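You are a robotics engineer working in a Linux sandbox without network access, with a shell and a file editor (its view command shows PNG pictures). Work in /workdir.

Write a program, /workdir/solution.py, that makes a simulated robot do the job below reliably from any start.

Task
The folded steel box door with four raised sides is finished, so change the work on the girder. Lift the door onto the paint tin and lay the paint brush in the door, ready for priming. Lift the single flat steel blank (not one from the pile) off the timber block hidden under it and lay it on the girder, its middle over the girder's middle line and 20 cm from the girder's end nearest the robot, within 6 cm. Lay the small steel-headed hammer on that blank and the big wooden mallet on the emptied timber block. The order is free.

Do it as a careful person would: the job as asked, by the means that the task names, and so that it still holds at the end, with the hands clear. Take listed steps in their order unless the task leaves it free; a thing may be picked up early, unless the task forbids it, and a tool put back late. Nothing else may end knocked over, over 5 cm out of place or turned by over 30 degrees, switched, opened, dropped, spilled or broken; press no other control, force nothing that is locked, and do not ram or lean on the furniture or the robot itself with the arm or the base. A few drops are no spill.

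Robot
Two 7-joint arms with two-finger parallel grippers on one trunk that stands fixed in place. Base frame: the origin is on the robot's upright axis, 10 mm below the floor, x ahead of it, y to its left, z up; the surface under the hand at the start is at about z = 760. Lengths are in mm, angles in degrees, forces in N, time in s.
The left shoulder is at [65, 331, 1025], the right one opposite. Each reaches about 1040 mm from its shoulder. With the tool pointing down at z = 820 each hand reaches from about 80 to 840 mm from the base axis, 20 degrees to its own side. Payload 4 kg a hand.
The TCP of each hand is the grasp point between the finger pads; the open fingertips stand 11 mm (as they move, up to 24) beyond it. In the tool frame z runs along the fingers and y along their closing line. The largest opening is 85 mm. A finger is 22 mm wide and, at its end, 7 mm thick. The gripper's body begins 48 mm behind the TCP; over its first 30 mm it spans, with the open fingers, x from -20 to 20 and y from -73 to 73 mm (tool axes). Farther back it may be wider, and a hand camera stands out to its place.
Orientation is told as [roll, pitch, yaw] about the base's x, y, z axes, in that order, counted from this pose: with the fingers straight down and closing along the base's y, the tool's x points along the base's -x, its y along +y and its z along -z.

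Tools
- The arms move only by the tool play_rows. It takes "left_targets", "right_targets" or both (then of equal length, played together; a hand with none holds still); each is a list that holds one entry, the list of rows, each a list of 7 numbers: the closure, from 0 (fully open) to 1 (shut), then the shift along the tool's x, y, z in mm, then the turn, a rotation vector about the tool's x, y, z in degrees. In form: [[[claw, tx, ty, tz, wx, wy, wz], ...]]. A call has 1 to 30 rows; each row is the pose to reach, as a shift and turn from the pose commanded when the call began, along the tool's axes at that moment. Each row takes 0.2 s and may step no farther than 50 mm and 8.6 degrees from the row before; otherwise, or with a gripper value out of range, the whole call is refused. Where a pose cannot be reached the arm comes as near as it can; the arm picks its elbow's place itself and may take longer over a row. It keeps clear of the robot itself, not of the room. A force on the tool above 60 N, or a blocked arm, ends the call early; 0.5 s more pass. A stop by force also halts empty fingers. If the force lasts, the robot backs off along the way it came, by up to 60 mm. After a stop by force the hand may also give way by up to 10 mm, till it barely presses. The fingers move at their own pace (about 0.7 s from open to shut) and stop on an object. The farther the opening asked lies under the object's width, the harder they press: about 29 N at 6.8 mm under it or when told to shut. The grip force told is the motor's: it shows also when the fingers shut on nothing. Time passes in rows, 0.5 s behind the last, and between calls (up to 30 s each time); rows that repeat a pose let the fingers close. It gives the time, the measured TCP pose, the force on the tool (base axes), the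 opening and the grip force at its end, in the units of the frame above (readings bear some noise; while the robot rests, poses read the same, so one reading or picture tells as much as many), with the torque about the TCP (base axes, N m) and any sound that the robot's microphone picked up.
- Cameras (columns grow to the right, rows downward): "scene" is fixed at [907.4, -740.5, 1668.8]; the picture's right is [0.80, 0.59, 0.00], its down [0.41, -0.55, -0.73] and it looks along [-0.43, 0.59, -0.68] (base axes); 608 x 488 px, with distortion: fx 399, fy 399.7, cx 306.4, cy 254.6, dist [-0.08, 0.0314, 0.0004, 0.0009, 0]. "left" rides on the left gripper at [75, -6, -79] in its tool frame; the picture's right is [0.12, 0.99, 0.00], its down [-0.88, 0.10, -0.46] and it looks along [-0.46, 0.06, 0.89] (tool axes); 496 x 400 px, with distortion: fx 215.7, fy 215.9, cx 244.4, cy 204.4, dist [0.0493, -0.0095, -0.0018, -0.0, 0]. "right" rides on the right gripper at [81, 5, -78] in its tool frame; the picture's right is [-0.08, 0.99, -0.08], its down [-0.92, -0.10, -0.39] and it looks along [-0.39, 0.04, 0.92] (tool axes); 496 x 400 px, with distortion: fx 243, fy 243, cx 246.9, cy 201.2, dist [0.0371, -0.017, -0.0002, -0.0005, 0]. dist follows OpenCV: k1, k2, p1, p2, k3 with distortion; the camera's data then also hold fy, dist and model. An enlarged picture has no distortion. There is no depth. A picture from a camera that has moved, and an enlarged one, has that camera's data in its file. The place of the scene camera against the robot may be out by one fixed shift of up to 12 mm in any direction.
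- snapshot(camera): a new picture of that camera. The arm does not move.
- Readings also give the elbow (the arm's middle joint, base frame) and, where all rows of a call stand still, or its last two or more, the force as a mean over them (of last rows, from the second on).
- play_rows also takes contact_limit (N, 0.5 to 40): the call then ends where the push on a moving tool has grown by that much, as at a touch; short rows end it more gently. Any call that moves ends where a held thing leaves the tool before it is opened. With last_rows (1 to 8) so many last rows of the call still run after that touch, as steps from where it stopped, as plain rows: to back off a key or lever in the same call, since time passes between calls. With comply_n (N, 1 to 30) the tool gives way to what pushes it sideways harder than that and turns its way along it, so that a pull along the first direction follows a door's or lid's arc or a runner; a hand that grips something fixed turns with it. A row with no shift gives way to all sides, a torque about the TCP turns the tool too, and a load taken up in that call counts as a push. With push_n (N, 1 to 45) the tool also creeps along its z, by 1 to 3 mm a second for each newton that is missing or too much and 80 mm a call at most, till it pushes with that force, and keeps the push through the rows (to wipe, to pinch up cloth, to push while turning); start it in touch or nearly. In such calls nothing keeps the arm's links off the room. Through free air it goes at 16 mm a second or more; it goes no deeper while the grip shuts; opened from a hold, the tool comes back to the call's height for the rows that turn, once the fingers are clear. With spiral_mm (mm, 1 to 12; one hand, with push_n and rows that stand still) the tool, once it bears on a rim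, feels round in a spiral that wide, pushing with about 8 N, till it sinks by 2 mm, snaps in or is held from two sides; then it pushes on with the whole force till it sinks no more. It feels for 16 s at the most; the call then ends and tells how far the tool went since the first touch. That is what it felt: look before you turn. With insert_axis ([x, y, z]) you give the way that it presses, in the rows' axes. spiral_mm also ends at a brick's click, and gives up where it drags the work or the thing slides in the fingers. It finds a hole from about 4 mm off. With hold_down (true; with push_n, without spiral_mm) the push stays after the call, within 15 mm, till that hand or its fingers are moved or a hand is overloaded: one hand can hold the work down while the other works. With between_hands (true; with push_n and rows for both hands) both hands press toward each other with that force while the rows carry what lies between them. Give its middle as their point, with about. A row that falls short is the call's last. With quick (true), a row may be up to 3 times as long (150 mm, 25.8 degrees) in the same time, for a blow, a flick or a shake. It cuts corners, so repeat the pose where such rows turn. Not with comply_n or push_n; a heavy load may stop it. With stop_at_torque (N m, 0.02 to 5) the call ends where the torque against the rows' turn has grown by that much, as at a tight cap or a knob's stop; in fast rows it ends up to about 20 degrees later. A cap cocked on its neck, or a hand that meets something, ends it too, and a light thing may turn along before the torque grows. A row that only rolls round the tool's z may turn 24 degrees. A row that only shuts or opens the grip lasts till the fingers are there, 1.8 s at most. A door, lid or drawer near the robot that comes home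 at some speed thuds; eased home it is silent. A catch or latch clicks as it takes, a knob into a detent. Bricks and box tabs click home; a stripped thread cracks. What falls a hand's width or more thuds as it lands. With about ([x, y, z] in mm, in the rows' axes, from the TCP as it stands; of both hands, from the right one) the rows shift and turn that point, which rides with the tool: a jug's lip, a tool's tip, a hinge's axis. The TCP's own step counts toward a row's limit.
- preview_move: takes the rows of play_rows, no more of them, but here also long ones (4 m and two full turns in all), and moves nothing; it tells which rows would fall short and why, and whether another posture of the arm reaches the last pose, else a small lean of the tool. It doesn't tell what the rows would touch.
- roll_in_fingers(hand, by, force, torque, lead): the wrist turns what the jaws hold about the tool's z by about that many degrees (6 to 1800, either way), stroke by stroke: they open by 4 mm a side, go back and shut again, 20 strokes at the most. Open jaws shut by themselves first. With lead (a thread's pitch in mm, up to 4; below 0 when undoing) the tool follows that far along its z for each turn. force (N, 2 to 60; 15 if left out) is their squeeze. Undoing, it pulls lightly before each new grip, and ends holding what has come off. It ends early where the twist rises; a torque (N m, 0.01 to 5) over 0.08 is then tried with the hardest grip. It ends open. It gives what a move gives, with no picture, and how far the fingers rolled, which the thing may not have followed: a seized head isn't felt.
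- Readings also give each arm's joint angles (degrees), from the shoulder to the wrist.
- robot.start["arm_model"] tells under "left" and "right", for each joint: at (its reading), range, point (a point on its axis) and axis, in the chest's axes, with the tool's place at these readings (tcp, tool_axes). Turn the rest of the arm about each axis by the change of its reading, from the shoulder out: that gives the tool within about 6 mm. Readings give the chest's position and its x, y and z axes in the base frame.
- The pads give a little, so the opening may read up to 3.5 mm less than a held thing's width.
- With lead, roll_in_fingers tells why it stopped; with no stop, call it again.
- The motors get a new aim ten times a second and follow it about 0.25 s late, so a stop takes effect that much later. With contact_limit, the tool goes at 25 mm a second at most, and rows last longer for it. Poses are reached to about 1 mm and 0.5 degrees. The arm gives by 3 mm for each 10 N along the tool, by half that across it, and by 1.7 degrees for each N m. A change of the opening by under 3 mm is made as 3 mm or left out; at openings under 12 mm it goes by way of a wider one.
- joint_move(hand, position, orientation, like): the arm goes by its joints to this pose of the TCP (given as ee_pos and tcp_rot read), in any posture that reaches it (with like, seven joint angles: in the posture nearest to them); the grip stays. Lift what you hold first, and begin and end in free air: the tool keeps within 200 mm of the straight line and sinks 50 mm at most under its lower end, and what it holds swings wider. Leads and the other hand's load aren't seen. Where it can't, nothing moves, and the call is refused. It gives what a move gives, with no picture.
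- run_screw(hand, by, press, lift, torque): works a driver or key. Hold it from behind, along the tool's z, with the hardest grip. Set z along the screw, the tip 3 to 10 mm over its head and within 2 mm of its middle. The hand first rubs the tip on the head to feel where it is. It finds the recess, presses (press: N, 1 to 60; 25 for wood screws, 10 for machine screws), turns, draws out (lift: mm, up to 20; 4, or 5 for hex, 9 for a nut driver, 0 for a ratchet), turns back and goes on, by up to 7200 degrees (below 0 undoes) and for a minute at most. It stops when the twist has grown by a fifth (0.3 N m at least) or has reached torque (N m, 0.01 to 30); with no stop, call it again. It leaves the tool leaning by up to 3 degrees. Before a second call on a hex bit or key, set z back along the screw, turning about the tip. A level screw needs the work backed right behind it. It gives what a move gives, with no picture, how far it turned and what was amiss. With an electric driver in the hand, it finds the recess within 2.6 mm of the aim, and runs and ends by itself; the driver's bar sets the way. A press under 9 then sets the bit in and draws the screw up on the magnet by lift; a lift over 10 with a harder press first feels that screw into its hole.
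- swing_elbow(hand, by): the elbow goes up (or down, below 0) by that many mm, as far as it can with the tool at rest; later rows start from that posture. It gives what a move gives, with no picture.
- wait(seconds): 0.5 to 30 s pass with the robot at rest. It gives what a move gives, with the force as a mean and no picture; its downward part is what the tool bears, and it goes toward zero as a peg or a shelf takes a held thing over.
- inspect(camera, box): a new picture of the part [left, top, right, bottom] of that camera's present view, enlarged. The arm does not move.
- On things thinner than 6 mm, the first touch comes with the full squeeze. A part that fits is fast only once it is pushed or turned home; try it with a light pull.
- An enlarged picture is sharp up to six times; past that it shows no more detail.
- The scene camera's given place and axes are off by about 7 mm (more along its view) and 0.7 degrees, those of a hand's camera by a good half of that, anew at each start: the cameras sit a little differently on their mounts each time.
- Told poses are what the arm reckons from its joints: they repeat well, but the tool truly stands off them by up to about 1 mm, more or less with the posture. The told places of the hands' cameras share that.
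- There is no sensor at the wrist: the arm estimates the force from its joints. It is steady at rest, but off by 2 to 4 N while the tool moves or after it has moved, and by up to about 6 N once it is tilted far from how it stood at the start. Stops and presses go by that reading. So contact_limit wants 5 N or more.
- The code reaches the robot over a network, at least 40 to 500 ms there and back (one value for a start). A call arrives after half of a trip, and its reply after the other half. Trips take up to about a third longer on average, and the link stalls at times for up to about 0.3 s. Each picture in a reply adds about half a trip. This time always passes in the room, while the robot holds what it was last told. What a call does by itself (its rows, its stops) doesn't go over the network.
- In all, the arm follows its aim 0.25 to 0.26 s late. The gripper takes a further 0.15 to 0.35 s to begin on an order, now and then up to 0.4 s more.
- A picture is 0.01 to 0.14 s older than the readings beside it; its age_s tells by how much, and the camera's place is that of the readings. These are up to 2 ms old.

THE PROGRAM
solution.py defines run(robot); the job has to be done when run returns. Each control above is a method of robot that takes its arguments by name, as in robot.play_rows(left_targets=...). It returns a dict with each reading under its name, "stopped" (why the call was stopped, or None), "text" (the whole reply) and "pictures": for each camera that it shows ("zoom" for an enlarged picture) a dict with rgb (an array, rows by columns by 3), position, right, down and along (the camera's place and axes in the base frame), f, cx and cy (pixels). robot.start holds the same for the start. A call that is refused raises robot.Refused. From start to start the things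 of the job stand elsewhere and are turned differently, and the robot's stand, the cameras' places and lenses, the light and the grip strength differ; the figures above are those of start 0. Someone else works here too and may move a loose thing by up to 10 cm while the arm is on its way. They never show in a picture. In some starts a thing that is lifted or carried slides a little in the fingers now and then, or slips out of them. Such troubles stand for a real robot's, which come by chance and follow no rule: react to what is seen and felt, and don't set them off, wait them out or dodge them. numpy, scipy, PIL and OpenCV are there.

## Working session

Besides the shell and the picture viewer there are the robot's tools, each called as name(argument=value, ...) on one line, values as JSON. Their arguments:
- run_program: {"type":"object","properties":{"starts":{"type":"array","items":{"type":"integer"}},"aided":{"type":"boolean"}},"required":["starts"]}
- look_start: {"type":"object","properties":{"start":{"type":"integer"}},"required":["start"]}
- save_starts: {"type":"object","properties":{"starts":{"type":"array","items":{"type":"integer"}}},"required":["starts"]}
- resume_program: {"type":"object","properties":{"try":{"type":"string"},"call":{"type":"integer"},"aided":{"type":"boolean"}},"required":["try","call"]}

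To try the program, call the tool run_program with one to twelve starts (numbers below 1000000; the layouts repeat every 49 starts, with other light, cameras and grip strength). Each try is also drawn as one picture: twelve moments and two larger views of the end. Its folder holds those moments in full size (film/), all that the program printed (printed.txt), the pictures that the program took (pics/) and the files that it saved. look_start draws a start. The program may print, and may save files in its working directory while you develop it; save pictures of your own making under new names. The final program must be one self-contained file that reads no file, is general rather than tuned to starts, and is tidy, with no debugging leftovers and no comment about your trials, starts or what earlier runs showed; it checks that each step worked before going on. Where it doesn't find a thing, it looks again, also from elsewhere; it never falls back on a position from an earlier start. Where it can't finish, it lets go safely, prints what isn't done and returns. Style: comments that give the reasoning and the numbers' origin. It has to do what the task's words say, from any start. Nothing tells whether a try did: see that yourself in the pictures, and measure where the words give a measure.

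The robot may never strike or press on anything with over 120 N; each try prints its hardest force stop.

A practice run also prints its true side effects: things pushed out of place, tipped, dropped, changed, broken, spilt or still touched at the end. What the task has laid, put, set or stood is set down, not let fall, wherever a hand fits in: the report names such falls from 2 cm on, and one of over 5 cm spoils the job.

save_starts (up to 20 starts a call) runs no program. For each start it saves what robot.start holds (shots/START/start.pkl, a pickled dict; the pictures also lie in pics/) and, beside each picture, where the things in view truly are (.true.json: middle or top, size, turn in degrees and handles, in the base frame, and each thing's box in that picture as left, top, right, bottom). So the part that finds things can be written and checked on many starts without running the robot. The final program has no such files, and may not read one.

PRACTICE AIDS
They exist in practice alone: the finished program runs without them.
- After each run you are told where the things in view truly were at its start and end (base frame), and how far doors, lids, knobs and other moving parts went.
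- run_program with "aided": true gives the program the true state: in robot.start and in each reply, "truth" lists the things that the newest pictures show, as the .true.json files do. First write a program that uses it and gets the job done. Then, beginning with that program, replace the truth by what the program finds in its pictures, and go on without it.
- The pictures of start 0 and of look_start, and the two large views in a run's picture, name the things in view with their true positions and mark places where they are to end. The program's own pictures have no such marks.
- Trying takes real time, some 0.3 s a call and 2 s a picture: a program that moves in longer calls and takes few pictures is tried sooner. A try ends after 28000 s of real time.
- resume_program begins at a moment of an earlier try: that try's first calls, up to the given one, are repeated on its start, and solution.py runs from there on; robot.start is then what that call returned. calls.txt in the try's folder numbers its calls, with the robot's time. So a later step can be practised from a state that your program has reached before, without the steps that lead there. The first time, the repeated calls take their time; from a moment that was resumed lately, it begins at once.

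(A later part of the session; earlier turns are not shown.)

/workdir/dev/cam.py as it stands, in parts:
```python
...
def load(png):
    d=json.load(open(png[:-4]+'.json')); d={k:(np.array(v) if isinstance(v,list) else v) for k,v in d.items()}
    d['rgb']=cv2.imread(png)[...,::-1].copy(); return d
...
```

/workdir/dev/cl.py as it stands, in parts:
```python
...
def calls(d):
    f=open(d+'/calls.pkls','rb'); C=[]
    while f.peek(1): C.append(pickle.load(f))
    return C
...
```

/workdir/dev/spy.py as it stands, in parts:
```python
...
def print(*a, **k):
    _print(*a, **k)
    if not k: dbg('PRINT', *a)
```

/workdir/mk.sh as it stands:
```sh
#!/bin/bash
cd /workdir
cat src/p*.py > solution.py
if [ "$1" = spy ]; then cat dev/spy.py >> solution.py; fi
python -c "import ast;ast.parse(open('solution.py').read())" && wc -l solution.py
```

```bash
cd /workdir && cat src/p1_base.py
```

```text
"""Change the work on the girder: door onto the paint tin, brush into the door, blank onto the
girder, hammer onto the blank, mallet onto the timber block.

Door and blank weigh about 10 N each and can only be taken by a rim, 14 cm or more from their
middle. That lever prises a single gripper open, so both are carried with two hands. The tools are
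carried with one. Everything is found by matching outlines in the hand cameras' pictures, every
grip is chosen by checking reach and clearance along the whole way, and every step ends with a look.

Units: mm, degrees, N. Poses are 4 x 4 matrices in the base frame. A thing's own frame lies under its
middle, on the surface that bears it, with x along its length (toward the head of a tool).
"""
import itertools
from collections import namedtuple

import cv2
import numpy as np
from scipy.optimize import least_squares
from scipy.spatial.transform import Rotation

HANDS = ("left", "right")
SIDE = {"left": 1, "right": -1}
OTHER = {"left": "right", "right": "left"}
X, Y, Z = np.eye(3)

# ---------------------------------------------------------------- the things, as measured
DOOR = (169.0, 138.5)          # half length and half width of the door's floor
RIM = 46.0                     # height of its sides
FLAP = 58.0                    # a side with its hem, still flat on the blank
CHAMFER = 27.0                 # cut off each outer corner of such a flap
GIRDER_WIDTH = 133.0
BLOCK = (115.0, 60.0)          # half length and half width of the timber block
TRESTLE = 177.0                # girder and block are equally high
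TIN_RADIUS, TIN_HEIGHT = 75.0, 158.0
MALLET_HEAD = 125.0            # from the mallet's middle to the axis of its head
MALLET_RADIUS = 42.0           # of that head
BLANK_FROM_END = 200.0         # asked for by the task, within 60 mm

# Tools. half_widths: (x, half width, height of that outline) from tail to head. grip: where the
# fingers take it, as near the centre of mass as the head allows. opening: the fingers' gap on the way there, 17 mm
# a side or more. balls: (x, y, z, radius) covering it.
Tool = namedtuple("Tool", "half_widths grip opening mass_at balls")
TOOLS = {
    "brush": Tool(
        half_widths=[(-110, 4, 9), (-104, 11, 9), (-90, 15, 9), (-70, 14, 9), (-35, 11, 9), (-22, 12, 9),
                     (-5, 20, 10), (15, 24, 12), (53, 25, 12), (110, 25, 10)],
        grip=32, opening=85, mass_at=20,
        balls=[(x, 0, 9, 16) for x in (-95, -65, -35)] + [(x, y, 9, 15) for x in (5, 35, 65, 97) for y in (-12, 12)]),
    "hammer": Tool(
        half_widths=[(-137, 10, 11), (-125, 12.5, 11), (-40, 13, 11), (40, 12, 12), (100, 8.5, 12), (112, 8.5, 13),
                     (113, 41, 13), (136, 41, 13)],
        grip=22, opening=70, mass_at=22,
        balls=[(x, 0, 12, 14) for x in range(-125, 126, 25)] + [(124, y, 13, 15) for y in (-30, 30)]),
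    "mallet": Tool(
        half_widths=[(-182, 7, 15), (-172, 13, 16), (-140, 14, 18), (0, 12, 30), (83, 10, 38), (84, 70, 42),
                     (125, 73, 42), (166, 70, 42), (167, 11, 45), (178, 11, 45)],
        grip=62, opening=70, mass_at=100,
        balls=[(x, 0, 30 + 0.088 * x, 16) for x in range(-165, 80, 30)] + [(MALLET_HEAD, y, 42, 46) for y in (-40, 0, 40)]),
}


def blank_outline():
    """The cross-shaped outline of the flat blank, as a closed polygon."""
    a, b = DOOR
    corner = [(a + FLAP, b - CHAMFER), (a + FLAP - CHAMFER, b), (a, b), (a, b + FLAP - CHAMFER), (a - CHAMFER, b + FLAP)]
    half = corner + [(-x, y) for x, y in corner[::-1]]
    return np.array(half + [(-x, -y) for x, y in half])


class Setback(Exception):
    """A step did not go as planned; the message says what was seen or felt."""

    def __init__(self, message, moved=None, hindered=False):
        super().__init__(message)
        self.moved = moved            # the thing that seems to have been moved, if any
        self.hindered = hindered      # whether an arm could not go the way it was to


# ---------------------------------------------------------------- poses
def shift(x=0.0, y=0.0, z=0.0):
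    """Pure translations; the arguments may be arrays."""
    offset = np.stack(np.broadcast_arrays(x, y, z), -1)
    T = np.tile(np.eye(4), offset.shape[:-1] + (1, 1))
    T[..., :3, 3] = offset
    return T


def spin(axis, degrees):
    """Pure rotations about a unit axis; the angle may be an array."""
    angle = np.radians(np.asarray(degrees, float))[..., None, None]
    K = np.zeros((4, 4))
    K[:3, :3] = np.cross(np.eye(3), axis)
    return np.eye(4) + np.sin(angle) * K + (1 - np.cos(angle)) * (K @ K)


def lying(x, y, z, yaw):
    return shift(x, y, z) @ spin(Z, yaw)


def yaw_of(T):
    return np.degrees(np.arctan2(T[..., 1, 0], T[..., 0, 0]))


def wrapped(degrees):
    return (degrees + 180) % 360 - 180


def carried(T, points):
    """Points (n, 3) given in the frames T (..., 4, 4), as (..., n, 3) in the base frame."""
    return np.asarray(points, float) @ np.swapaxes(T[..., :3, :3], -1, -2) + T[..., None, :3, 3]


def seen_from(T, other):
    return np.linalg.inv(T) @ other


def between(A, B, share):
    """The pose that lies this share of the straight way from A to B."""
    turn = Rotation.from_matrix(A[:3, :3].T @ B[:3, :3]).as_rotvec()
    T = shift(*(A[:3, 3] + share * (B[:3, 3] - A[:3, 3])))
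    T[:3, :3] = A[:3, :3] @ Rotation.from_rotvec(share * turn).as_matrix()
    return T


def distance(A, B):
    """How far apart two poses are, as (mm, degrees)."""
    turn = Rotation.from_matrix(A[:3, :3].T @ B[:3, :3]).magnitude()
    return np.linalg.norm(A[:3, 3] - B[:3, 3]), np.degrees(turn)


DOWN = np.diag([-1.0, 1.0, -1.0, 1.0])     # the tool at roll = pitch = yaw = 0


def pointing(yaw, lean, roll=0):
    """The tool pointing down, its tip swung toward the heading `yaw` by `lean`.

    Without roll it closes across that heading, with its camera ahead: the middle of the last joint's range."""
    return spin(Z, yaw) @ spin(Y, -np.asarray(lean)) @ DOWN @ spin(Z, 180.0 + np.asarray(roll))


def combinations(*choices):
    """Every combination of the given values, as one array for each argument."""
    return [grid.ravel() for grid in np.meshgrid(*choices, indexing="ij")]


def inside(polygon, points):
    """Signed distance of points (..., 2) from a polygon's outline, positive within."""
    a, edge = polygon, np.roll(polygon, -1, 0) - polygon
    to = points[..., None, :] - a
    along = np.clip((to * edge).sum(-1) / (edge * edge).sum(-1), 0, 1)
    gap = np.linalg.norm(to - along[..., None] * edge, axis=-1).min(-1)
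    straddles = (to[..., 1] < 0) != (to[..., 1] < edge[:, 1])
    ahead = (to[..., 0] * edge[:, 1] - to[..., 1] * edge[:, 0]) * edge[:, 1] < 0
    return np.where((straddles & ahead).sum(-1) % 2, gap, -gap)


# ---------------------------------------------------------------- obstacles
# An upright prism: a rectangle of half sizes `half` about the origin of `frame`, grown by `radius`,
# between the heights `low` and `high` of that frame.
Solid = namedtuple("Solid", "frame half radius low high")

# The robot's mast and the two arm bases, each with 20 mm to spare since the arm halts short of them.
OWN_BODY = [Solid(shift(), (0, 0), 50, 0, 1800)] + [Solid(shift(60, y), (0, 0), 70, 0, 1090) for y in (330, -330)]


def solids_of(name, T):
    """The prisms that cover a thing at the pose T."""
    a, b = DOOR
    if name == "door":
        return ([Solid(T @ shift(0, s * b), (a, 1), 0, 0, RIM) for s in (1, -1)]
                + [Solid(T @ shift(s * a), (1, b), 0, 0, RIM) for s in (1, -1)])
    if name == "door floor":
        return [Solid(T, DOOR, 0, 0, 1)]
    if name == "blank":
        return [Solid(T, (a + FLAP - 12, b - 12), 12, 0, 1), Solid(T, (a - 12, b + FLAP - 12), 12, 0, 1)]
    if name == "girder":      # its frame lies under its near end
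        return [Solid(T @ shift(800), (800, GIRDER_WIDTH / 2), 0, 0, TRESTLE)]
    if name == "block":
        return [Solid(T, BLOCK, 0, 0, TRESTLE)]
    if name == "tin":         # 6 mm more for its bail
        return [Solid(T, (0, 0), TIN_RADIUS + 6, 0, TIN_HEIGHT)]
    if name == "mallet":
        return [Solid(T @ shift(MALLET_HEAD), (42, 72), 0, 0, 84), Solid(T @ shift(-45), (120, 0), 14, 0, 48)]
    if name == "hammer":
        return [Solid(T @ shift(124), (0, 30), 13, 0, 26), Solid(T, (125, 0), 13, 0, 25)]
    return [Solid(T, (95, 10), 15, 0, 17)]


def clearance(points, radii, solids):
    """Least gap between balls at points (..., n, 3) and the solids, as (...)."""
    least = np.full(points.shape[:-2], 999.0)
    for solid in solids:
        local = (points - solid.frame[:3, 3]) @ solid.frame[:3, :3]
        dx, dy = np.abs(local[..., 0]) - solid.half[0], np.abs(local[..., 1]) - solid.half[1]
        side = np.hypot(np.maximum(dx, 0), np.maximum(dy, 0)) + np.minimum(np.maximum(dx, dy), 0) - solid.radius
        over = np.maximum(local[..., 2] - solid.high, solid.low - local[..., 2])
        gap = np.hypot(np.maximum(side, 0), np.maximum(over, 0)) + np.minimum(np.maximum(side, over), 0)
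        least = np.minimum(least, (gap - radii).min(-1))
    return least


def hand_balls(opening):
    """(x, y, z, radius) in the tool frame: first the two finger tips, then links, body, camera and wrist."""
    g = opening / 2
    pairs = [(0, g + 5, 11, 12), (0, g + 9, -10, 14), (0, 0.55 * g + 24, -32, 20), (0, 0.24 * g + 43, -60, 22),
             (62, 25, -160, 26)]
    middle = [(0, 0, -70, 24), (0, 0, -105, 41), (-36, 0, -111, 25), (84, 0, -102, 28), (55, 0, -118, 18),
              (0, 0, -150, 46), (0, 0, -200, 46), (0, 0, -250, 46), (0, 0, -310, 56)]
    return np.array([(x, s * y, z, r) for x, y, z, r in pairs for s in (1, -1)] + middle, float)


def balls_clearance(T, balls, solids):
    balls = np.asarray(balls, float)
    return clearance(carried(T, balls[:, :3]), balls[:, 3], solids)


# ---------------------------------------------------------------- the arms' reach
# Link lengths from robot.start["arm_model"]. Its 12 mm side offsets are left out, since these postures only
# rank the choices and guide joint_move.
UPPER_ARM, FOREARM, WRIST_TO_TCP = 420.8, 314.4, 309.5
SHOULDER = {"left": np.array([60.0, 330.0, 1025.0]), "right": np.array([60.0, -330.0, 1025.0])}
JOINT_SIGNS = {"left": np.array([-1, 1, 1, 1, 1, 1, 1]), "right": np.array([1, 1, -1, 1, -1, 1, -1])}
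JOINT_RANGES = np.array([175, 126, 175, 145, 175, 117, 175])
FOLDED, STRETCHED = 245.0, 735.0           # shoulder to wrist, with the elbow at its two stops


def arm_posture(hand, T, swivel):
    """Joint angles for the tool poses T, the elbow swung out of the upright by `swivel`.

    Also gives wrist and elbow, from the shoulder. Joint 6 is taken positive."""
    wrist = T[..., :3, 3] - WRIST_TO_TCP * T[..., :3, 2] - SHOULDER[hand]
    span = np.linalg.norm(wrist, axis=-1, keepdims=True)
    toward = wrist / span
    foot = np.clip((span ** 2 + UPPER_ARM ** 2 - FOREARM ** 2) / (2 * span), -UPPER_ARM + 1, UPPER_ARM - 1)
    up = Z - toward * toward[..., 2:]
    up /= np.linalg.norm(up, axis=-1, keepdims=True)
    out = np.cos(np.radians(swivel)) * up + np.sin(np.radians(swivel)) * np.cross(toward, up)
    elbow = foot * toward + np.sqrt(UPPER_ARM ** 2 - foot ** 2) * out

    def angles(v):
        flat = np.hypot(v[..., 0], v[..., 1])
        return np.degrees(np.arctan2(v[..., 1], v[..., 0])), np.degrees(np.arctan2(flat, v[..., 2]))

    q1, q2 = angles(elbow)
    leans_back = (elbow[..., :2] * wrist[..., :2]).sum(-1) < 0
    q1, q2 = wrapped(q1 + 180 * leans_back), np.where(leans_back, -q2, q2)
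    upper = (spin(Z, q1) @ spin(Y, q2))[..., :3, :3]
    q3, q4 = angles(((wrist - elbow)[..., None, :] @ upper)[..., 0, :])
    fore = upper @ (spin(Z, q3) @ spin(Y, q4))[..., :3, :3]
    rest = np.swapaxes(fore, -1, -2) @ T[..., :3, :3] * [-1, -1, 1]
    q5, q6 = angles(rest[..., :, 2])
    q7 = np.degrees(np.arctan2(rest[..., 2, 1], -rest[..., 2, 0]))
    return np.stack([q1, q2, q3, q4, q5, q6, q7], -1) * JOINT_SIGNS[hand], wrist, elbow


def both_wrists(joints):
    """These joint angles, and those that give the same pose with the wrist bent the other way."""
    return np.array([joints, wrapped(joints * [1, 1, 1, 1, 1, -1, 1] + [0, 0, 0, 0, 180, 0, 180])])


def arm_room(hand, ways, swivels=(0, -30, 30), solids=()):
    """How much room the arm has left along each way (n, steps, 4, 4), and the posture to begin it in.

    Room is in mm of reach, of gap to the robot's own body or of the forearm's gap to the solids. A degree of a
    joint's range counts as 3 mm."""
    best, posture = np.full(len(ways), -np.inf), np.zeros((len(ways), 7))
    own = balls_clearance(ways, hand_balls(40)[8:], OWN_BODY).min(-1)
    others = [body for body in OWN_BODY if body.frame[1, 3] * SIDE[hand] <= 0]
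    for swivel in swivels:
        q, wrist, elbow = arm_posture(hand, ways, swivel)
        span = np.linalg.norm(wrist, axis=-1)
        forearm = [elbow + share * (wrist - elbow) for share in (0, 0.35, 0.6, 0.75, 0.88)]     # closer where it is low
        links = SHOULDER[hand] + np.stack([0.6 * elbow, *forearm], -2)
        gap = np.minimum(clearance(links, 50, others), 2 * clearance(links[..., 1:, :], 46, solids))
        room = np.min([STRETCHED - span, span - FOLDED, 3 * (117 - q[..., 5]), gap], (0, 2))
        room = np.minimum(room, own)
        for q_way in np.unwrap(both_wrists(q), period=360, axis=2):
            turning = 3 * (175 - np.abs(q_way[..., [0, 4, 6]]).max((1, 2)))
            # An upright elbow is preferred, and a wrist whose rolling joints stay far from their stops.
            total = np.minimum(room, turning) - 0.1 * abs(swivel) + 0.01 * turning
            better = total > best
            best[better], posture[better] = total[better], q_way[better, 0]
    return best, posture


def gap_room(ways, balls, solids):
    """The least gap to the solids along each way, on the scale of arm_room. The things' places are known to a few
    mm, so a mm of gap is worth two of reach; the balls stand about 3 mm proud of what they cover."""
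    return 6 + 2 * balls_clearance(ways, balls, solids).min(-1)


def unease(room):
    """The cost of having only this much room: negligible from 50 mm on, steep below 10."""
    return 60 * np.exp(-np.maximum(room, -150) / 14)
```

```bash
cd /workdir && cat dev/inject.py dev/spy.py; for s in 8 27; do echo == $s; sed -n 8,40p runs/032_start$s/dbg.txt | cut -c1-200; done; sed -n 90,130p runs/032_start21/dbg.txt | cut -c1-200
```

```text
# ======== test of the recovery code: a hand lets go on purpose, once for each thing in DROP
import random
NOW = [None, 0]; COUNT = [1]
@wrap(Job, 'take_across')
def _(old, self, name, carry, grips, support):
    random.seed(int(abs(carry.way[0][0, 3] + carry.way[0][1, 3]) * 10))
    NOW[:] = [name if name in DROP else None, random.choice(DROP.get(name, [0]))]
    return old(self, name, carry, grips, support)
@wrap(Arms, 'bear')
def _(old, self, way, grips, step, **o):
    if NOW[0] and NOW[1] == 0:
        name = NOW[0]; NOW[0] = None; COUNT[0] -= 1
        if COUNT[0] <= 0: DROP.pop(name)
        rows = eased([distance(a, b) for a, b in zip(way, way[1:])], step, 320)
        poses = [between(way[leg], way[leg + 1], share) for leg, share in rows]
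        poses = poses[:max(2, int(len(poses) * random.uniform(0.25, 0.8)))]
        self.play({hand: [T @ grip for T in poses] for hand, grip in grips.items()})
        hand = random.choice(list(grips)); c = self.closure[hand]
        self.set_opening([hand], 60 if name in TOOLS else 12)
        if name in TOOLS: self.set_opening([hand], 85 * (1 - c))
        dbg('PRINT INJECT', name, hand, poses[-1][:3, 3])
        return 'injected'
    NOW[1] -= 1
    return old(self, way, grips, step, **o)


# ======== development instrumentation (appended by mk.sh spy)
import pickle, time
np.set_printoptions(precision=1, suppress=True, linewidth=200)
NAMES = {'door':('folded box door',90),'blank':('sheet metal blank',90),'block':('timber block',90),'tin':('paint tin',0),'brush':('paint brush',0),'hammer':('ball-pein hammer',0),'mallet':('wooden mallet',0),'girder':('steel girder',90)}
RAW, LOG, TAG = {}, [], ['start']
def dbg(*a): print(*a, file=open('dbg.txt', 'a'))
def true_pose(k):
    t = RAW.get(NAMES[k][0])
    if t: return lying(*t['centre'], t['yaw'] + NAMES[k][1]) @ shift(-800 * (k == 'girder'))
def terr(k, T):
    return '' if true_pose(k) is None else 'err %s tilt %s' % (apart(k, true_pose(k), T).round(), RAW[NAMES[k][0]]['tilt'])
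def wrap(cls, name):
    def deco(f):
        old = getattr(cls, name); setattr(cls, name, lambda self, *a, **k: f(old, self, *a, **k))
    return deco
@wrap(Eyes, 'view')
def _(old, self, hand, reply=None):
    tag = 'start' if reply else TAG[0]
    reply = reply or self.arms.robot.snapshot(camera=hand)
    for t in reply.get('truth') or []:
        o = RAW.get(t['name'])
        if o and t['name'] in [v[0] for v in NAMES.values()] and np.linalg.norm(np.subtract(o['centre'], t['centre'])) > 3: dbg('   truth moved', t['name'], o['centre'], t['centre'], t['yaw'], t['tilt'])
        RAW[t['name']] = t
    pic = dict(reply['pictures'][hand]); pic['rgb'] = cv2.imencode('.png', pic['rgb'])[1]
    e = dict(tag=tag, hand=hand, pic=pic, poses={k: self.arms.pose(k) for k in HANDS}, widths={k: self.arms.width(k) for k in HANDS},
             raw={k: v for k, v in RAW.items() if 'moves' not in v}, things=dict(self.things), girder=LOG[0] if LOG else (true_pose('door') @ shift(-166, 0, -178) if RAW else None))
    LOG.append(e['girder']); pickle.dump(e, open('log.pkls', 'ab'))
    return old(self, hand, reply)
@wrap(Eyes, 'survey')
def _(old, self, askew=0):
    TAG[0] = 'resurvey x' if askew else 'survey'; return old(self, askew)
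@wrap(Eyes, 'look_round')
def _(old, self):
    old(self); dbg('table %.1f' % self.table, RAW and RAW['steel girder']['foot_top_z'][0])
@wrap(Eyes, 'accept')
def _(old, self, name, margin, pose):
    dbg(' seen', name, '#%d margin %.2f' % (len(LOG), margin), pose[:3, 3].round(), round(yaw_of(pose)), terr(name, pose)); old(self, name, margin, pose)
@wrap(Eyes, 'look_at')
def _(old, self, name):
    TAG[0] = 'find ' + name; r = old(self, name)
    if not r: dbg(' NOT SEEN', name, len(LOG))
    return r
@wrap(Eyes, 'where_expected')
def _(old, self, name, views, held=None):
    s, m = old(self, name, views, held); dbg('  %s #%d fit %.2f share %.2f in_sight %.2f' % (TAG[0], len(LOG), *s[:3]), apart(name, self.things[name], s.pose).round()); return s, m
@wrap(Eyes, 'has_moved')
def _(old, self, name, views, **k):
    if views is self.last_look: TAG[0] = 'under ' + name
    return old(self, name, views, **k)
@wrap(Job, 'check_unmoved')
def _(old, self, name, hands, **k):
    TAG[0] = ('support ' if k else 'confirm ') + name; return old(self, name, hands, **k)
@wrap(Job, 'carry')
def _(old, self, name, carry, support):
    dbg('CARRY', name, 'to', support, 'room %.0f' % carry.room, *carry.holds, 'goal', carry.goal[:3, 3].round(), 'cpu %.0f' % time.process_time()); return old(self, name, carry, support)
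CALLS = [0]
@wrap(Arms, 'call')
def _(old, self, control, **k):
    keep = lambda l: {a: b for a, b in l.items() if a not in ('pictures', 'truth', 'text')}
    try:
        s = old(self, control, **k)
    except Setback as e:
        dbg('   REFUSED', str(e)[:90], {a: np.round(b, 1).tolist() if a != 'hand' else b for a, b in k.items() if 'targets' not in a}, 'from', self.readings.get(k.get('hand', '') + '_joint angles'))
        pickle.dump((None, control, k, str(e), keep(self.readings)), open('calls.pkls', 'ab')); raise
    l = self.readings; CALLS[0] += 1; n = CALLS[0] + len(LOG) - 2
    if CALLS[0] == 1: pickle.dump((0, 'start', {}, None, keep(self.robot.start)), open('calls.pkls', 'ab'))
    pickle.dump((n, control, k, s, keep(l)), open('calls.pkls', 'ab'))
    for key in l:
        if 'leant' in key or 'sound' in key or 'heard' in key: dbg('PRINT !!', n, key, l[key])
    for h in HANDS:
        if h + '_targets' in k and (s or self.closure[h] > 0.9) or s and k.get('hand') == h:
            dbg(f"   c{n} t={l['t']:.0f} {h[0]} p={np.round(l[h+'_ee_pos']).astype(int).tolist()} F={np.round(l[h+'_wrist_force']).astype(int).tolist()} w={l[h+'_grip_width']} g={l[h+'_finger_force']:.0f}", (s or '')[:70])
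    return s
_print = print
def print(*a, **k):
    _print(*a, **k)
    if not k: dbg('PRINT', *a)
== 8
CARRY brush to door room 56 right goal [747.  67. 938.] cpu 15
  confirm brush #13 fit 0.92 share 1.00 in_sight 0.91 [1. 1. 1.]
  confirm brush #14 fit 0.85 share 0.85 in_sight 0.89 [0. 1. 2.]
PRINT !! 43 heard thud
PRINT !! 44 heard thud
PRINT INJECT brush right [ 546.3   10.7 1074.9]
PRINT While moving the brush: it slipped out of the fingers.
   truth moved paint brush [442.0, -20.0, 767.0] [248.0, 143.0, 16.0] 120.0 179
  find brush #16 fit 0.05 share 0.73 in_sight 0.02 [8. 4. 4.]
  find brush #17 fit 0.04 share 0.74 in_sight 0.02 [6. 3. 9.]
  find brush #18 fit 0.04 share 0.74 in_sight 0.01 [ 4.  3. 11.]
 NOT SEEN brush 18
 seen brush #28 margin -0.26 [ 601. -626.  760.] 177 err [843.  79. 150.] tilt 179
  find brush #30 fit 0.32 share 1.00 in_sight 0.32 [3. 3. 3.]
  find brush #31 fit 0.32 share 1.00 in_sight 0.33 [3. 4. 3.]
  find brush #32 fit 0.31 share 1.00 in_sight 0.32 [2. 3. 3.]
 NOT SEEN brush 32
PRINT Cannot get the brush in the door for now: the brush was not found.
  find tin #34 fit 0.67 share 0.81 in_sight 0.71 [1. 2. 1.]
 seen tin #34 margin 0.29 [ 849. -310.  760.] 6 err [3. 1. 0.] tilt 0
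CARRY door to tin room 35 left right goal [ 849. -310.  918.] cpu 43
  confirm door #36 fit 0.80 share 0.66 in_sight 0.91 [0. 1. 1.]
  confirm door #38 fit 0.73 share 0.53 in_sight 0.91 [1. 1. 1.]
   c117 t=343 l p=[630, 194, 973] F=[-1, -2, 2] w=2.9 g=30 
   c117 t=343 r p=[820, -64, 973] F=[-1, 1, -1] w=2.9 g=30 
   c118 t=345 l p=[630, 193, 1018] F=[1, -3, -6] w=2.9 g=35 
   c118 t=345 r p=[820, -64, 1015] F=[-1, 2, -6] w=2.9 g=30 
   truth moved folded box door [750.0, 68.0, 936.0] [749.0, 69.0, 979.0] -85.0 0
  support tin #39 fit 0.42 share 0.28 in_sight 0.59 [0. 1. 1.]
   c120 t=350 l p=[733, -182, 1019] F=[0, -3, -4] w=2.9 g=34 
   c120 t=350 r p=[922, -440, 1017] F=[0, 2, -5] w=2.9 g=30 
   c121 t=352 l p=[732, -183, 991] F=[0, 0, -3] w=2.9 g=31 
   c121 t=352 r p=[921, -441, 989] F=[0, 2, -5] w=2.9 g=30 
== 27
CARRY brush to door room 52 left goal [717. 171. 934.] cpu 16
  confirm brush #13 fit 0.94 share 1.00 in_sight 0.95 [0. 0. 0.]
  confirm brush #14 fit 0.92 share 1.00 in_sight 0.92 [1. 1. 0.]
PRINT !! 42 heard thud
PRINT !! 43 heard thud
PRINT INJECT brush left [ 546.7  -74.1 1070.9]
PRINT While moving the brush: it slipped out of the fingers.
   truth moved paint brush [508.0, -183.0, 765.0] [295.0, -119.0, 14.0] -102.0 179
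  find brush #16 fit 0.00 share 1.00 in_sight 0.08 [10.  2.  3.]
  find brush #17 fit 0.00 share 1.00 in_sight 0.07 [9. 0. 3.]
  find brush #18 fit 0.00 share 1.00 in_sight 0.08 [10.  0.  3.]
 NOT SEEN brush 18
 seen brush #28 margin -0.28 [ 605. -582.  756.] 8 err [389. 399. 288.] tilt 179
  find brush #30 fit 0.30 share 1.00 in_sight 0.31 [4. 1. 1.]
  find brush #31 fit 0.30 share 1.00 in_sight 0.30 [4. 2. 2.]
  find brush #32 fit 0.29 share 1.00 in_sight 0.29 [4. 2. 1.]
 NOT SEEN brush 32
PRINT Cannot get the brush in the door for now: the brush was not found.
  find tin #34 fit 0.52 share 0.74 in_sight 0.56 [0. 1. 1.]
 seen tin #34 margin 0.14 [ 652. -421.  756.] 0 err [0. 0. 1.] tilt 0
CARRY door to tin room 52 left right goal [ 652. -421.  914.] cpu 43
  confirm door #36 fit 0.76 share 0.54 in_sight 0.94 [1. 0. 0.]
  confirm door #38 fit 0.68 share 0.43 in_sight 0.93 [2. 0. 1.]
   c110 t=318 l p=[602, 302, 970] F=[0, -2, 5] w=2.3 g=40 
   c110 t=318 r p=[816, 39, 969] F=[-1, 0, 2] w=2.3 g=39 
   c111 t=321 l p=[602, 302, 1015] F=[2, -3, -2] w=2.3 g=40 
   c111 t=321 r p=[816, 39, 1014] F=[-2, 0, -4] w=2.7 g=39 
   truth moved folded box door [717.0, 171.0, 934.0] [717.0, 171.0, 979.0] -86.0 0
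  support tin #39 fit 0.26 share 0.01 in_sight 1.00 [6. 5. 0.]
   c113 t=328 l p=[554, -276, 1015] F=[5, -6, -4] w=2.7 g=40 
   c113 t=328 r p=[731, -564, 1011] F=[-5, 3, 0] w=2.3 g=40 
   c114 t=330 l p=[558, -276, 987] F=[2, -5, -5] w=2.7 g=40 
   c114 t=330 r p=[732, -566, 985] F=[-5, 2, -1] w=2.3 g=39 
   c256 t=776 l p=[676, 120, 971] F=[1, -2, 2] w=2.7 g=29 
   c256 t=776 r p=[883, -146, 971] F=[2, 0, 2] w=2.7 g=27 
   c257 t=778 l p=[676, 120, 1016] F=[2, -2, -2] w=2.7 g=27 
   c257 t=778 r p=[882, -146, 1016] F=[2, 1, -5] w=2.7 g=27 
   truth moved folded box door [793.0, -13.0, 933.0] [793.0, -13.0, 978.0] -88.0 0
  support tin #56 fit 0.25 share 0.00 in_sight 0.00 [0. 0. 0.]
   c259 t=783 l p=[742, -305, 1012] F=[0, -4, -2] w=2.7 g=32 
   c259 t=783 r p=[779, -639, 1013] F=[3, 4, -4] w=2.7 g=27 
   c260 t=784 l p=[742, -305, 984] F=[-1, -3, 0] w=2.7 g=27 
   c260 t=784 r p=[776, -640, 987] F=[4, 4, -3] w=2.7 g=27 
   c261 t=791 l p=[742, -304, 952] F=[-2, -2, 2] w=2.7 g=27 stopped in row 30 (right hand): the force on the tool changed by as mu
   c261 t=791 r p=[776, -639, 952] F=[2, 2, -3] w=2.7 g=27 stopped in row 30 (right hand): the force on the tool changed by as mu
   c264 t=799 r p=[791, -658, 952] F=[0, -1, 0] w=2.4 g=27 
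   truth moved folded box door [793.0, -13.0, 978.0] [783.0, -497.0, 914.0] -119.0 0
  find door #58 fit 0.79 share 0.70 in_sight 0.89 [1. 2. 3.]
 seen door #58 margin 0.19 [ 782. -497.  916.] -28 err [1. 0. 2.] tilt 0
  find girder #60 fit 0.77 share 0.74 in_sight 0.84 [6. 3. 0.]
 seen girder #60 margin 0.35 [624. -17. 758.] 2 err [1. 6. 2.] tilt 0
CARRY blank to girder room 38 left right goal [830.  -9. 935.] cpu 97
   REFUSED joint_move was refused: it found no way there; nothing moved {'hand': 'left', 'position': [594.1, 654.8, 1301.2], 'orientation': [98.3, 39.0, -82.3], 'like': [-53.9, 16.1, 0.3, 105.0, 62.0,
  confirm blank #62 fit 0.78 share 0.54 in_sight 0.96 [7. 1. 0.]
   c294 t=892 l p=[530, 522, 935] F=[2, -2, 3] w=1.2 g=26 
   c294 t=892 r p=[552, 181, 935] F=[2, -2, 0] w=1.2 g=26 
   c295 t=896 l p=[529, 521, 1065] F=[1, 0, -4] w=1.2 g=26 
   c295 t=896 r p=[552, 181, 1065] F=[4, -3, -4] w=1.2 g=26 
   c296 t=900 l p=[685, 149, 1066] F=[2, 2, 0] w=1.2 g=26 
   c296 t=900 r p=[712, -192, 1067] F=[3, -4, -5] w=1.2 g=25 
   c297 t=903 l p=[685, 149, 970] F=[2, 1, -1] w=1.2 g=25 
   c297 t=903 r p=[714, -192, 970] F=[4, -4, -5] w=1.2 g=25 
   c298 t=910 l p=[685, 149, 933] F=[0, 3, 10] w=1.2 g=26 
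   c298 t=910 r p=[715, -192, 933] F=[3, -6, 5] w=1.2 g=26 
   truth moved sheet metal blank [673.0, 362.0, 933.0] [832.0, -8.0, 933.0] -86.0 0
  find blank #64 fit 0.95 share 1.00 in_sight 0.95 [0. 0. 1.]
 seen blank #64 margin 0.30 [830.  -8. 935.] 4 err [2. 0. 1.] tilt 0
CARRY hammer to blank room 52 left goal [813. -20. 936.] cpu 98
  confirm hammer #65 fit 0.90 share 1.00 in_sight 0.92 [0. 1. 0.]
  confirm hammer #66 fit 0.61 share 0.69 in_sight 0.97 [1. 1. 0.]
   truth moved ball-pein hammer [355.0, -113.0, 767.0] [814.0, -18.0, 1112.0] 152.0 1
  support blank #67 fit 0.78 share 0.51 in_sight 0.98 [3. 0. 1.]
   c328 t=1006 l p=[782, -4, 963] F=[0, 0, 2] w=24.9 g=32 stopped in row 28 (left hand): the force on the tool changed by as muc
   truth moved ball-pein hammer [814.0, -18.0, 1112.0] [815.0, -19.0, 945.0] 152.0 1
```

```bash
cd /workdir && for d in runs/0{16,18,19,20,21,22,23,24,25,26,27,28,29,30,31,32}_*; do [ -f $d/dbg.txt ] && grep -H "held thing left" $d/dbg.txt | cut -c1-130; done; echo; ls runs | wc -l; sed -n 40,200p runs/032_start8/dbg.txt | grep -n -B3 -A3 "fell short" | cut -c1-200
```

```text
runs/018_start105/dbg.txt:   c41 t=124 r p=[417, -130, 826] F=[2, 0, -3] w=36.0 g=1 stopped in row 7 (right hand): the held thing 
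runs/018_start105/dbg.txt:PRINT While moving the brush: the move was stopped: stopped in row 7 (right hand): the held thing left t
runs/027_start137/dbg.txt:   c41 t=116 l p=[545, 45, 1094] F=[0, -1, -1] w=36.7 g=0 stopped in row 8 (left hand): the held thing l
runs/027_start162/dbg.txt:   c40 t=121 l p=[692, 22, 1085] F=[-2, 0, 1] w=37.2 g=0 stopped in row 15 (left hand): the held thing l
runs/030_start176/dbg.txt:   c40 t=114 l p=[330, 180, 828] F=[2, -1, -1] w=36.7 g=0 stopped in row 8 (left hand): the held thing l
runs/032_start12/dbg.txt:   c41 t=111 r p=[429, 42, 879] F=[1, 0, 0] w=36.5 g=0 stopped in row 13 (right hand): the held thing lef
runs/032_start12/dbg.txt:   c87 t=247 r p=[641, -157, 1081] F=[1, 0, 1] w=36.7 g=0 stopped in row 6 (right hand): the held thing l
runs/032_start12/dbg.txt:   c108 t=305 r p=[649, -288, 829] F=[1, 0, -1] w=37.2 g=0 stopped in row 8 (right hand): the held thing 
runs/032_start21/dbg.txt:   c40 t=107 l p=[361, -252, 848] F=[1, -1, 3] w=37.2 g=0 stopped in row 8 (left hand): the held thing le

101
11-  find brush #45 fit 0.05 share 0.78 in_sight 0.02 [5. 2. 5.]
12- NOT SEEN brush 45
13- seen brush #55 margin -0.23 [ 934. -678.  760.] -167 err [1054.  184.  190.] tilt 179
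14:PRINT Cannot get the brush in the door for now: the right hand fell short by 72 mm and 0 degrees.
15-  find girder #57 fit 0.93 share 1.00 in_sight 0.93 [4. 3. 1.]
16- seen girder #57 margin 0.51 [582.  54. 760.] 6 err [4. 4. 0.] tilt 0
17-CARRY blank to girder room 34 left right goal [783.  70. 937.] cpu 67
--
29-   truth moved sheet metal blank [613.0, 436.0, 936.0] [783.0, 73.0, 936.0] -76.0 0
30-  find blank #61 fit 0.90 share 1.00 in_sight 0.90 [1. 1. 1.]
31- seen blank #61 margin 0.25 [781.  71. 937.] 14 err [2. 1. 0.] tilt 0
32:PRINT Cannot get the brush in the door for now: the right hand fell short by 71 mm and 0 degrees.
33-CARRY hammer to blank room 57 right goal [764.  61. 938.] cpu 68
34-  confirm hammer #62 fit 0.91 share 1.00 in_sight 0.93 [1. 1. 0.]
35-  confirm hammer #63 fit 0.80 share 0.81 in_sight 0.87 [3. 2. 0.]
--
54-  under block #73 fit 0.62 share 0.33 in_sight 0.92 [1. 1. 0.]
55-  find door #75 fit 0.85 share 0.75 in_sight 0.93 [0. 0. 0.]
56- seen door #75 margin 0.25 [ 851. -308.  918.] 5 err [2. 1. 1.] tilt 0
57:PRINT Cannot get the brush in the door for now: the right hand fell short by 71 mm and 0 degrees.
58-  find blank #77 fit 0.93 share 1.00 in_sight 0.93 [1. 0. 0.]
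59- seen blank #77 margin 0.28 [780.  71. 937.] 14 err [3. 1. 0.] tilt 0
60-  find hammer #79 fit 0.89 share 1.00 in_sight 0.91 [1. 0. 0.]
```

```bash
cd /workdir && cat dev/cl.py; python - <<'E'
import pickle,numpy as np
f=open('runs/032_start8/calls.pkls','rb');C=[]
while True:
    try:C.append(pickle.load(f))
    except EOFError:break
for i,(n,c,k,s,l) in enumerate(C):
    if c=='wait':
        for (n,c,k,s,l) in C[i-2:i+1]:
            print(n,c,{a:(np.round(b,0).tolist() if a!='hand' else b) for a,b in k.items() if 'targets' not in a}, [np.round(v[0][-1]).tolist() for a,v in k.items() if 'targets' in a], s, l['right_ee_pos'], l['right_tcp_rot'], l['right_joint angles'])
        print()
E
```

```text
import pickle,sys,numpy as np
def calls(d):
    f=open(d+'/calls.pkls','rb'); C=[]
    while f.peek(1): C.append(pickle.load(f))
    return C
if __name__=='__main__':
    a,b=(int(x) for x in sys.argv[2:4]); last=0
    for n,c,k,s,l in calls(sys.argv[1]):
        last=n or last
        if a<=last<=b:
            hs=[k['hand']] if 'hand' in k else [h for h in('left','right') if h+'_targets' in k]
            for h in hs: print(n,c,h[0],'t%.0f'%l['t'],'p',np.round(l[h+'_ee_pos']).astype(int),'q',np.round(l[h+'_joint angles']).astype(int),'like',np.round(k.get('like',[])).astype(int),'F',np.round(l[h+'_wrist_force']).astype(int),'w',l[h+'_grip_width'],(s or '')[:50])
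177 joint_move {'hand': 'right', 'position': [699.0, -587.0, 1175.0], 'orientation': [0.0, 24.0, 160.0], 'like': [-22.0, 40.0, -0.0, 30.0, -1.0, 86.0, 2.0]} [] None [699.6, -587.4, 1174.3] [0.1, 23.9, 160.2] [-22.0, 39.7, 1.6, 30.0, -2.3, 86.4, 2.9]
178 play_rows {} [[1.0, 95.0, 5.0, 42.0, 0.0, 0.0, 0.0]] None [729.6, -599.9, 1174.0] [0.1, 24.2, 159.8] [-22.3, 53.5, 2.3, 1.1, -3.1, 101.1, 1.8]
179 wait {'seconds': 1} [] None [729.7, -600.0, 1173.9] [0.1, 24.2, 159.8] [-22.4, 53.5, 2.3, 1.2, -3.1, 101.1, 1.8]

219 joint_move {'hand': 'right', 'position': [699.0, -587.0, 1175.0], 'orientation': [0.0, 24.0, 160.0], 'like': [-22.0, 40.0, -0.0, 30.0, -1.0, 86.0, 2.0]} [] None [699.0, -587.5, 1175.3] [0.0, 23.9, 160.2] [-22.4, 39.8, 0.5, 29.7, -1.5, 86.7, 2.7]
220 play_rows {} [[1.0, 96.0, 5.0, 43.0, -0.0, 0.0, 0.0]] None [730.3, -600.4, 1173.7] [-0.3, 24.3, 159.6] [-22.5, 53.1, 2.6, 2.3, -3.8, 100.4, 1.8]
221 wait {'seconds': 1} [] None [730.1, -600.4, 1173.6] [-0.3, 24.3, 159.6] [-22.5, 53.0, 2.6, 2.4, -3.7, 100.4, 1.8]

282 joint_move {'hand': 'right', 'position': [699.0, -587.0, 1175.0], 'orientation': [0.0, 24.0, 160.0], 'like': [-22.0, 40.0, -0.0, 30.0, -1.0, 86.0, 2.0]} [] None [699.3, -587.1, 1174.5] [-0.1, 23.9, 160.0] [-23.3, 39.8, -2.8, 29.9, 1.1, 86.4, 1.7]
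283 play_rows {} [[0.0, 96.0, 5.0, 42.0, -0.0, 0.0, -0.0]] None [730.2, -599.9, 1174.2] [0.1, 24.3, 160.0] [-22.5, 53.2, -1.8, 2.1, 0.8, 100.4, 2.0]
284 wait {'seconds': 1} [] None [730.3, -600.0, 1174.0] [0.1, 24.3, 159.9] [-22.5, 53.1, -1.8, 2.3, 0.8, 100.3, 2.0]
```

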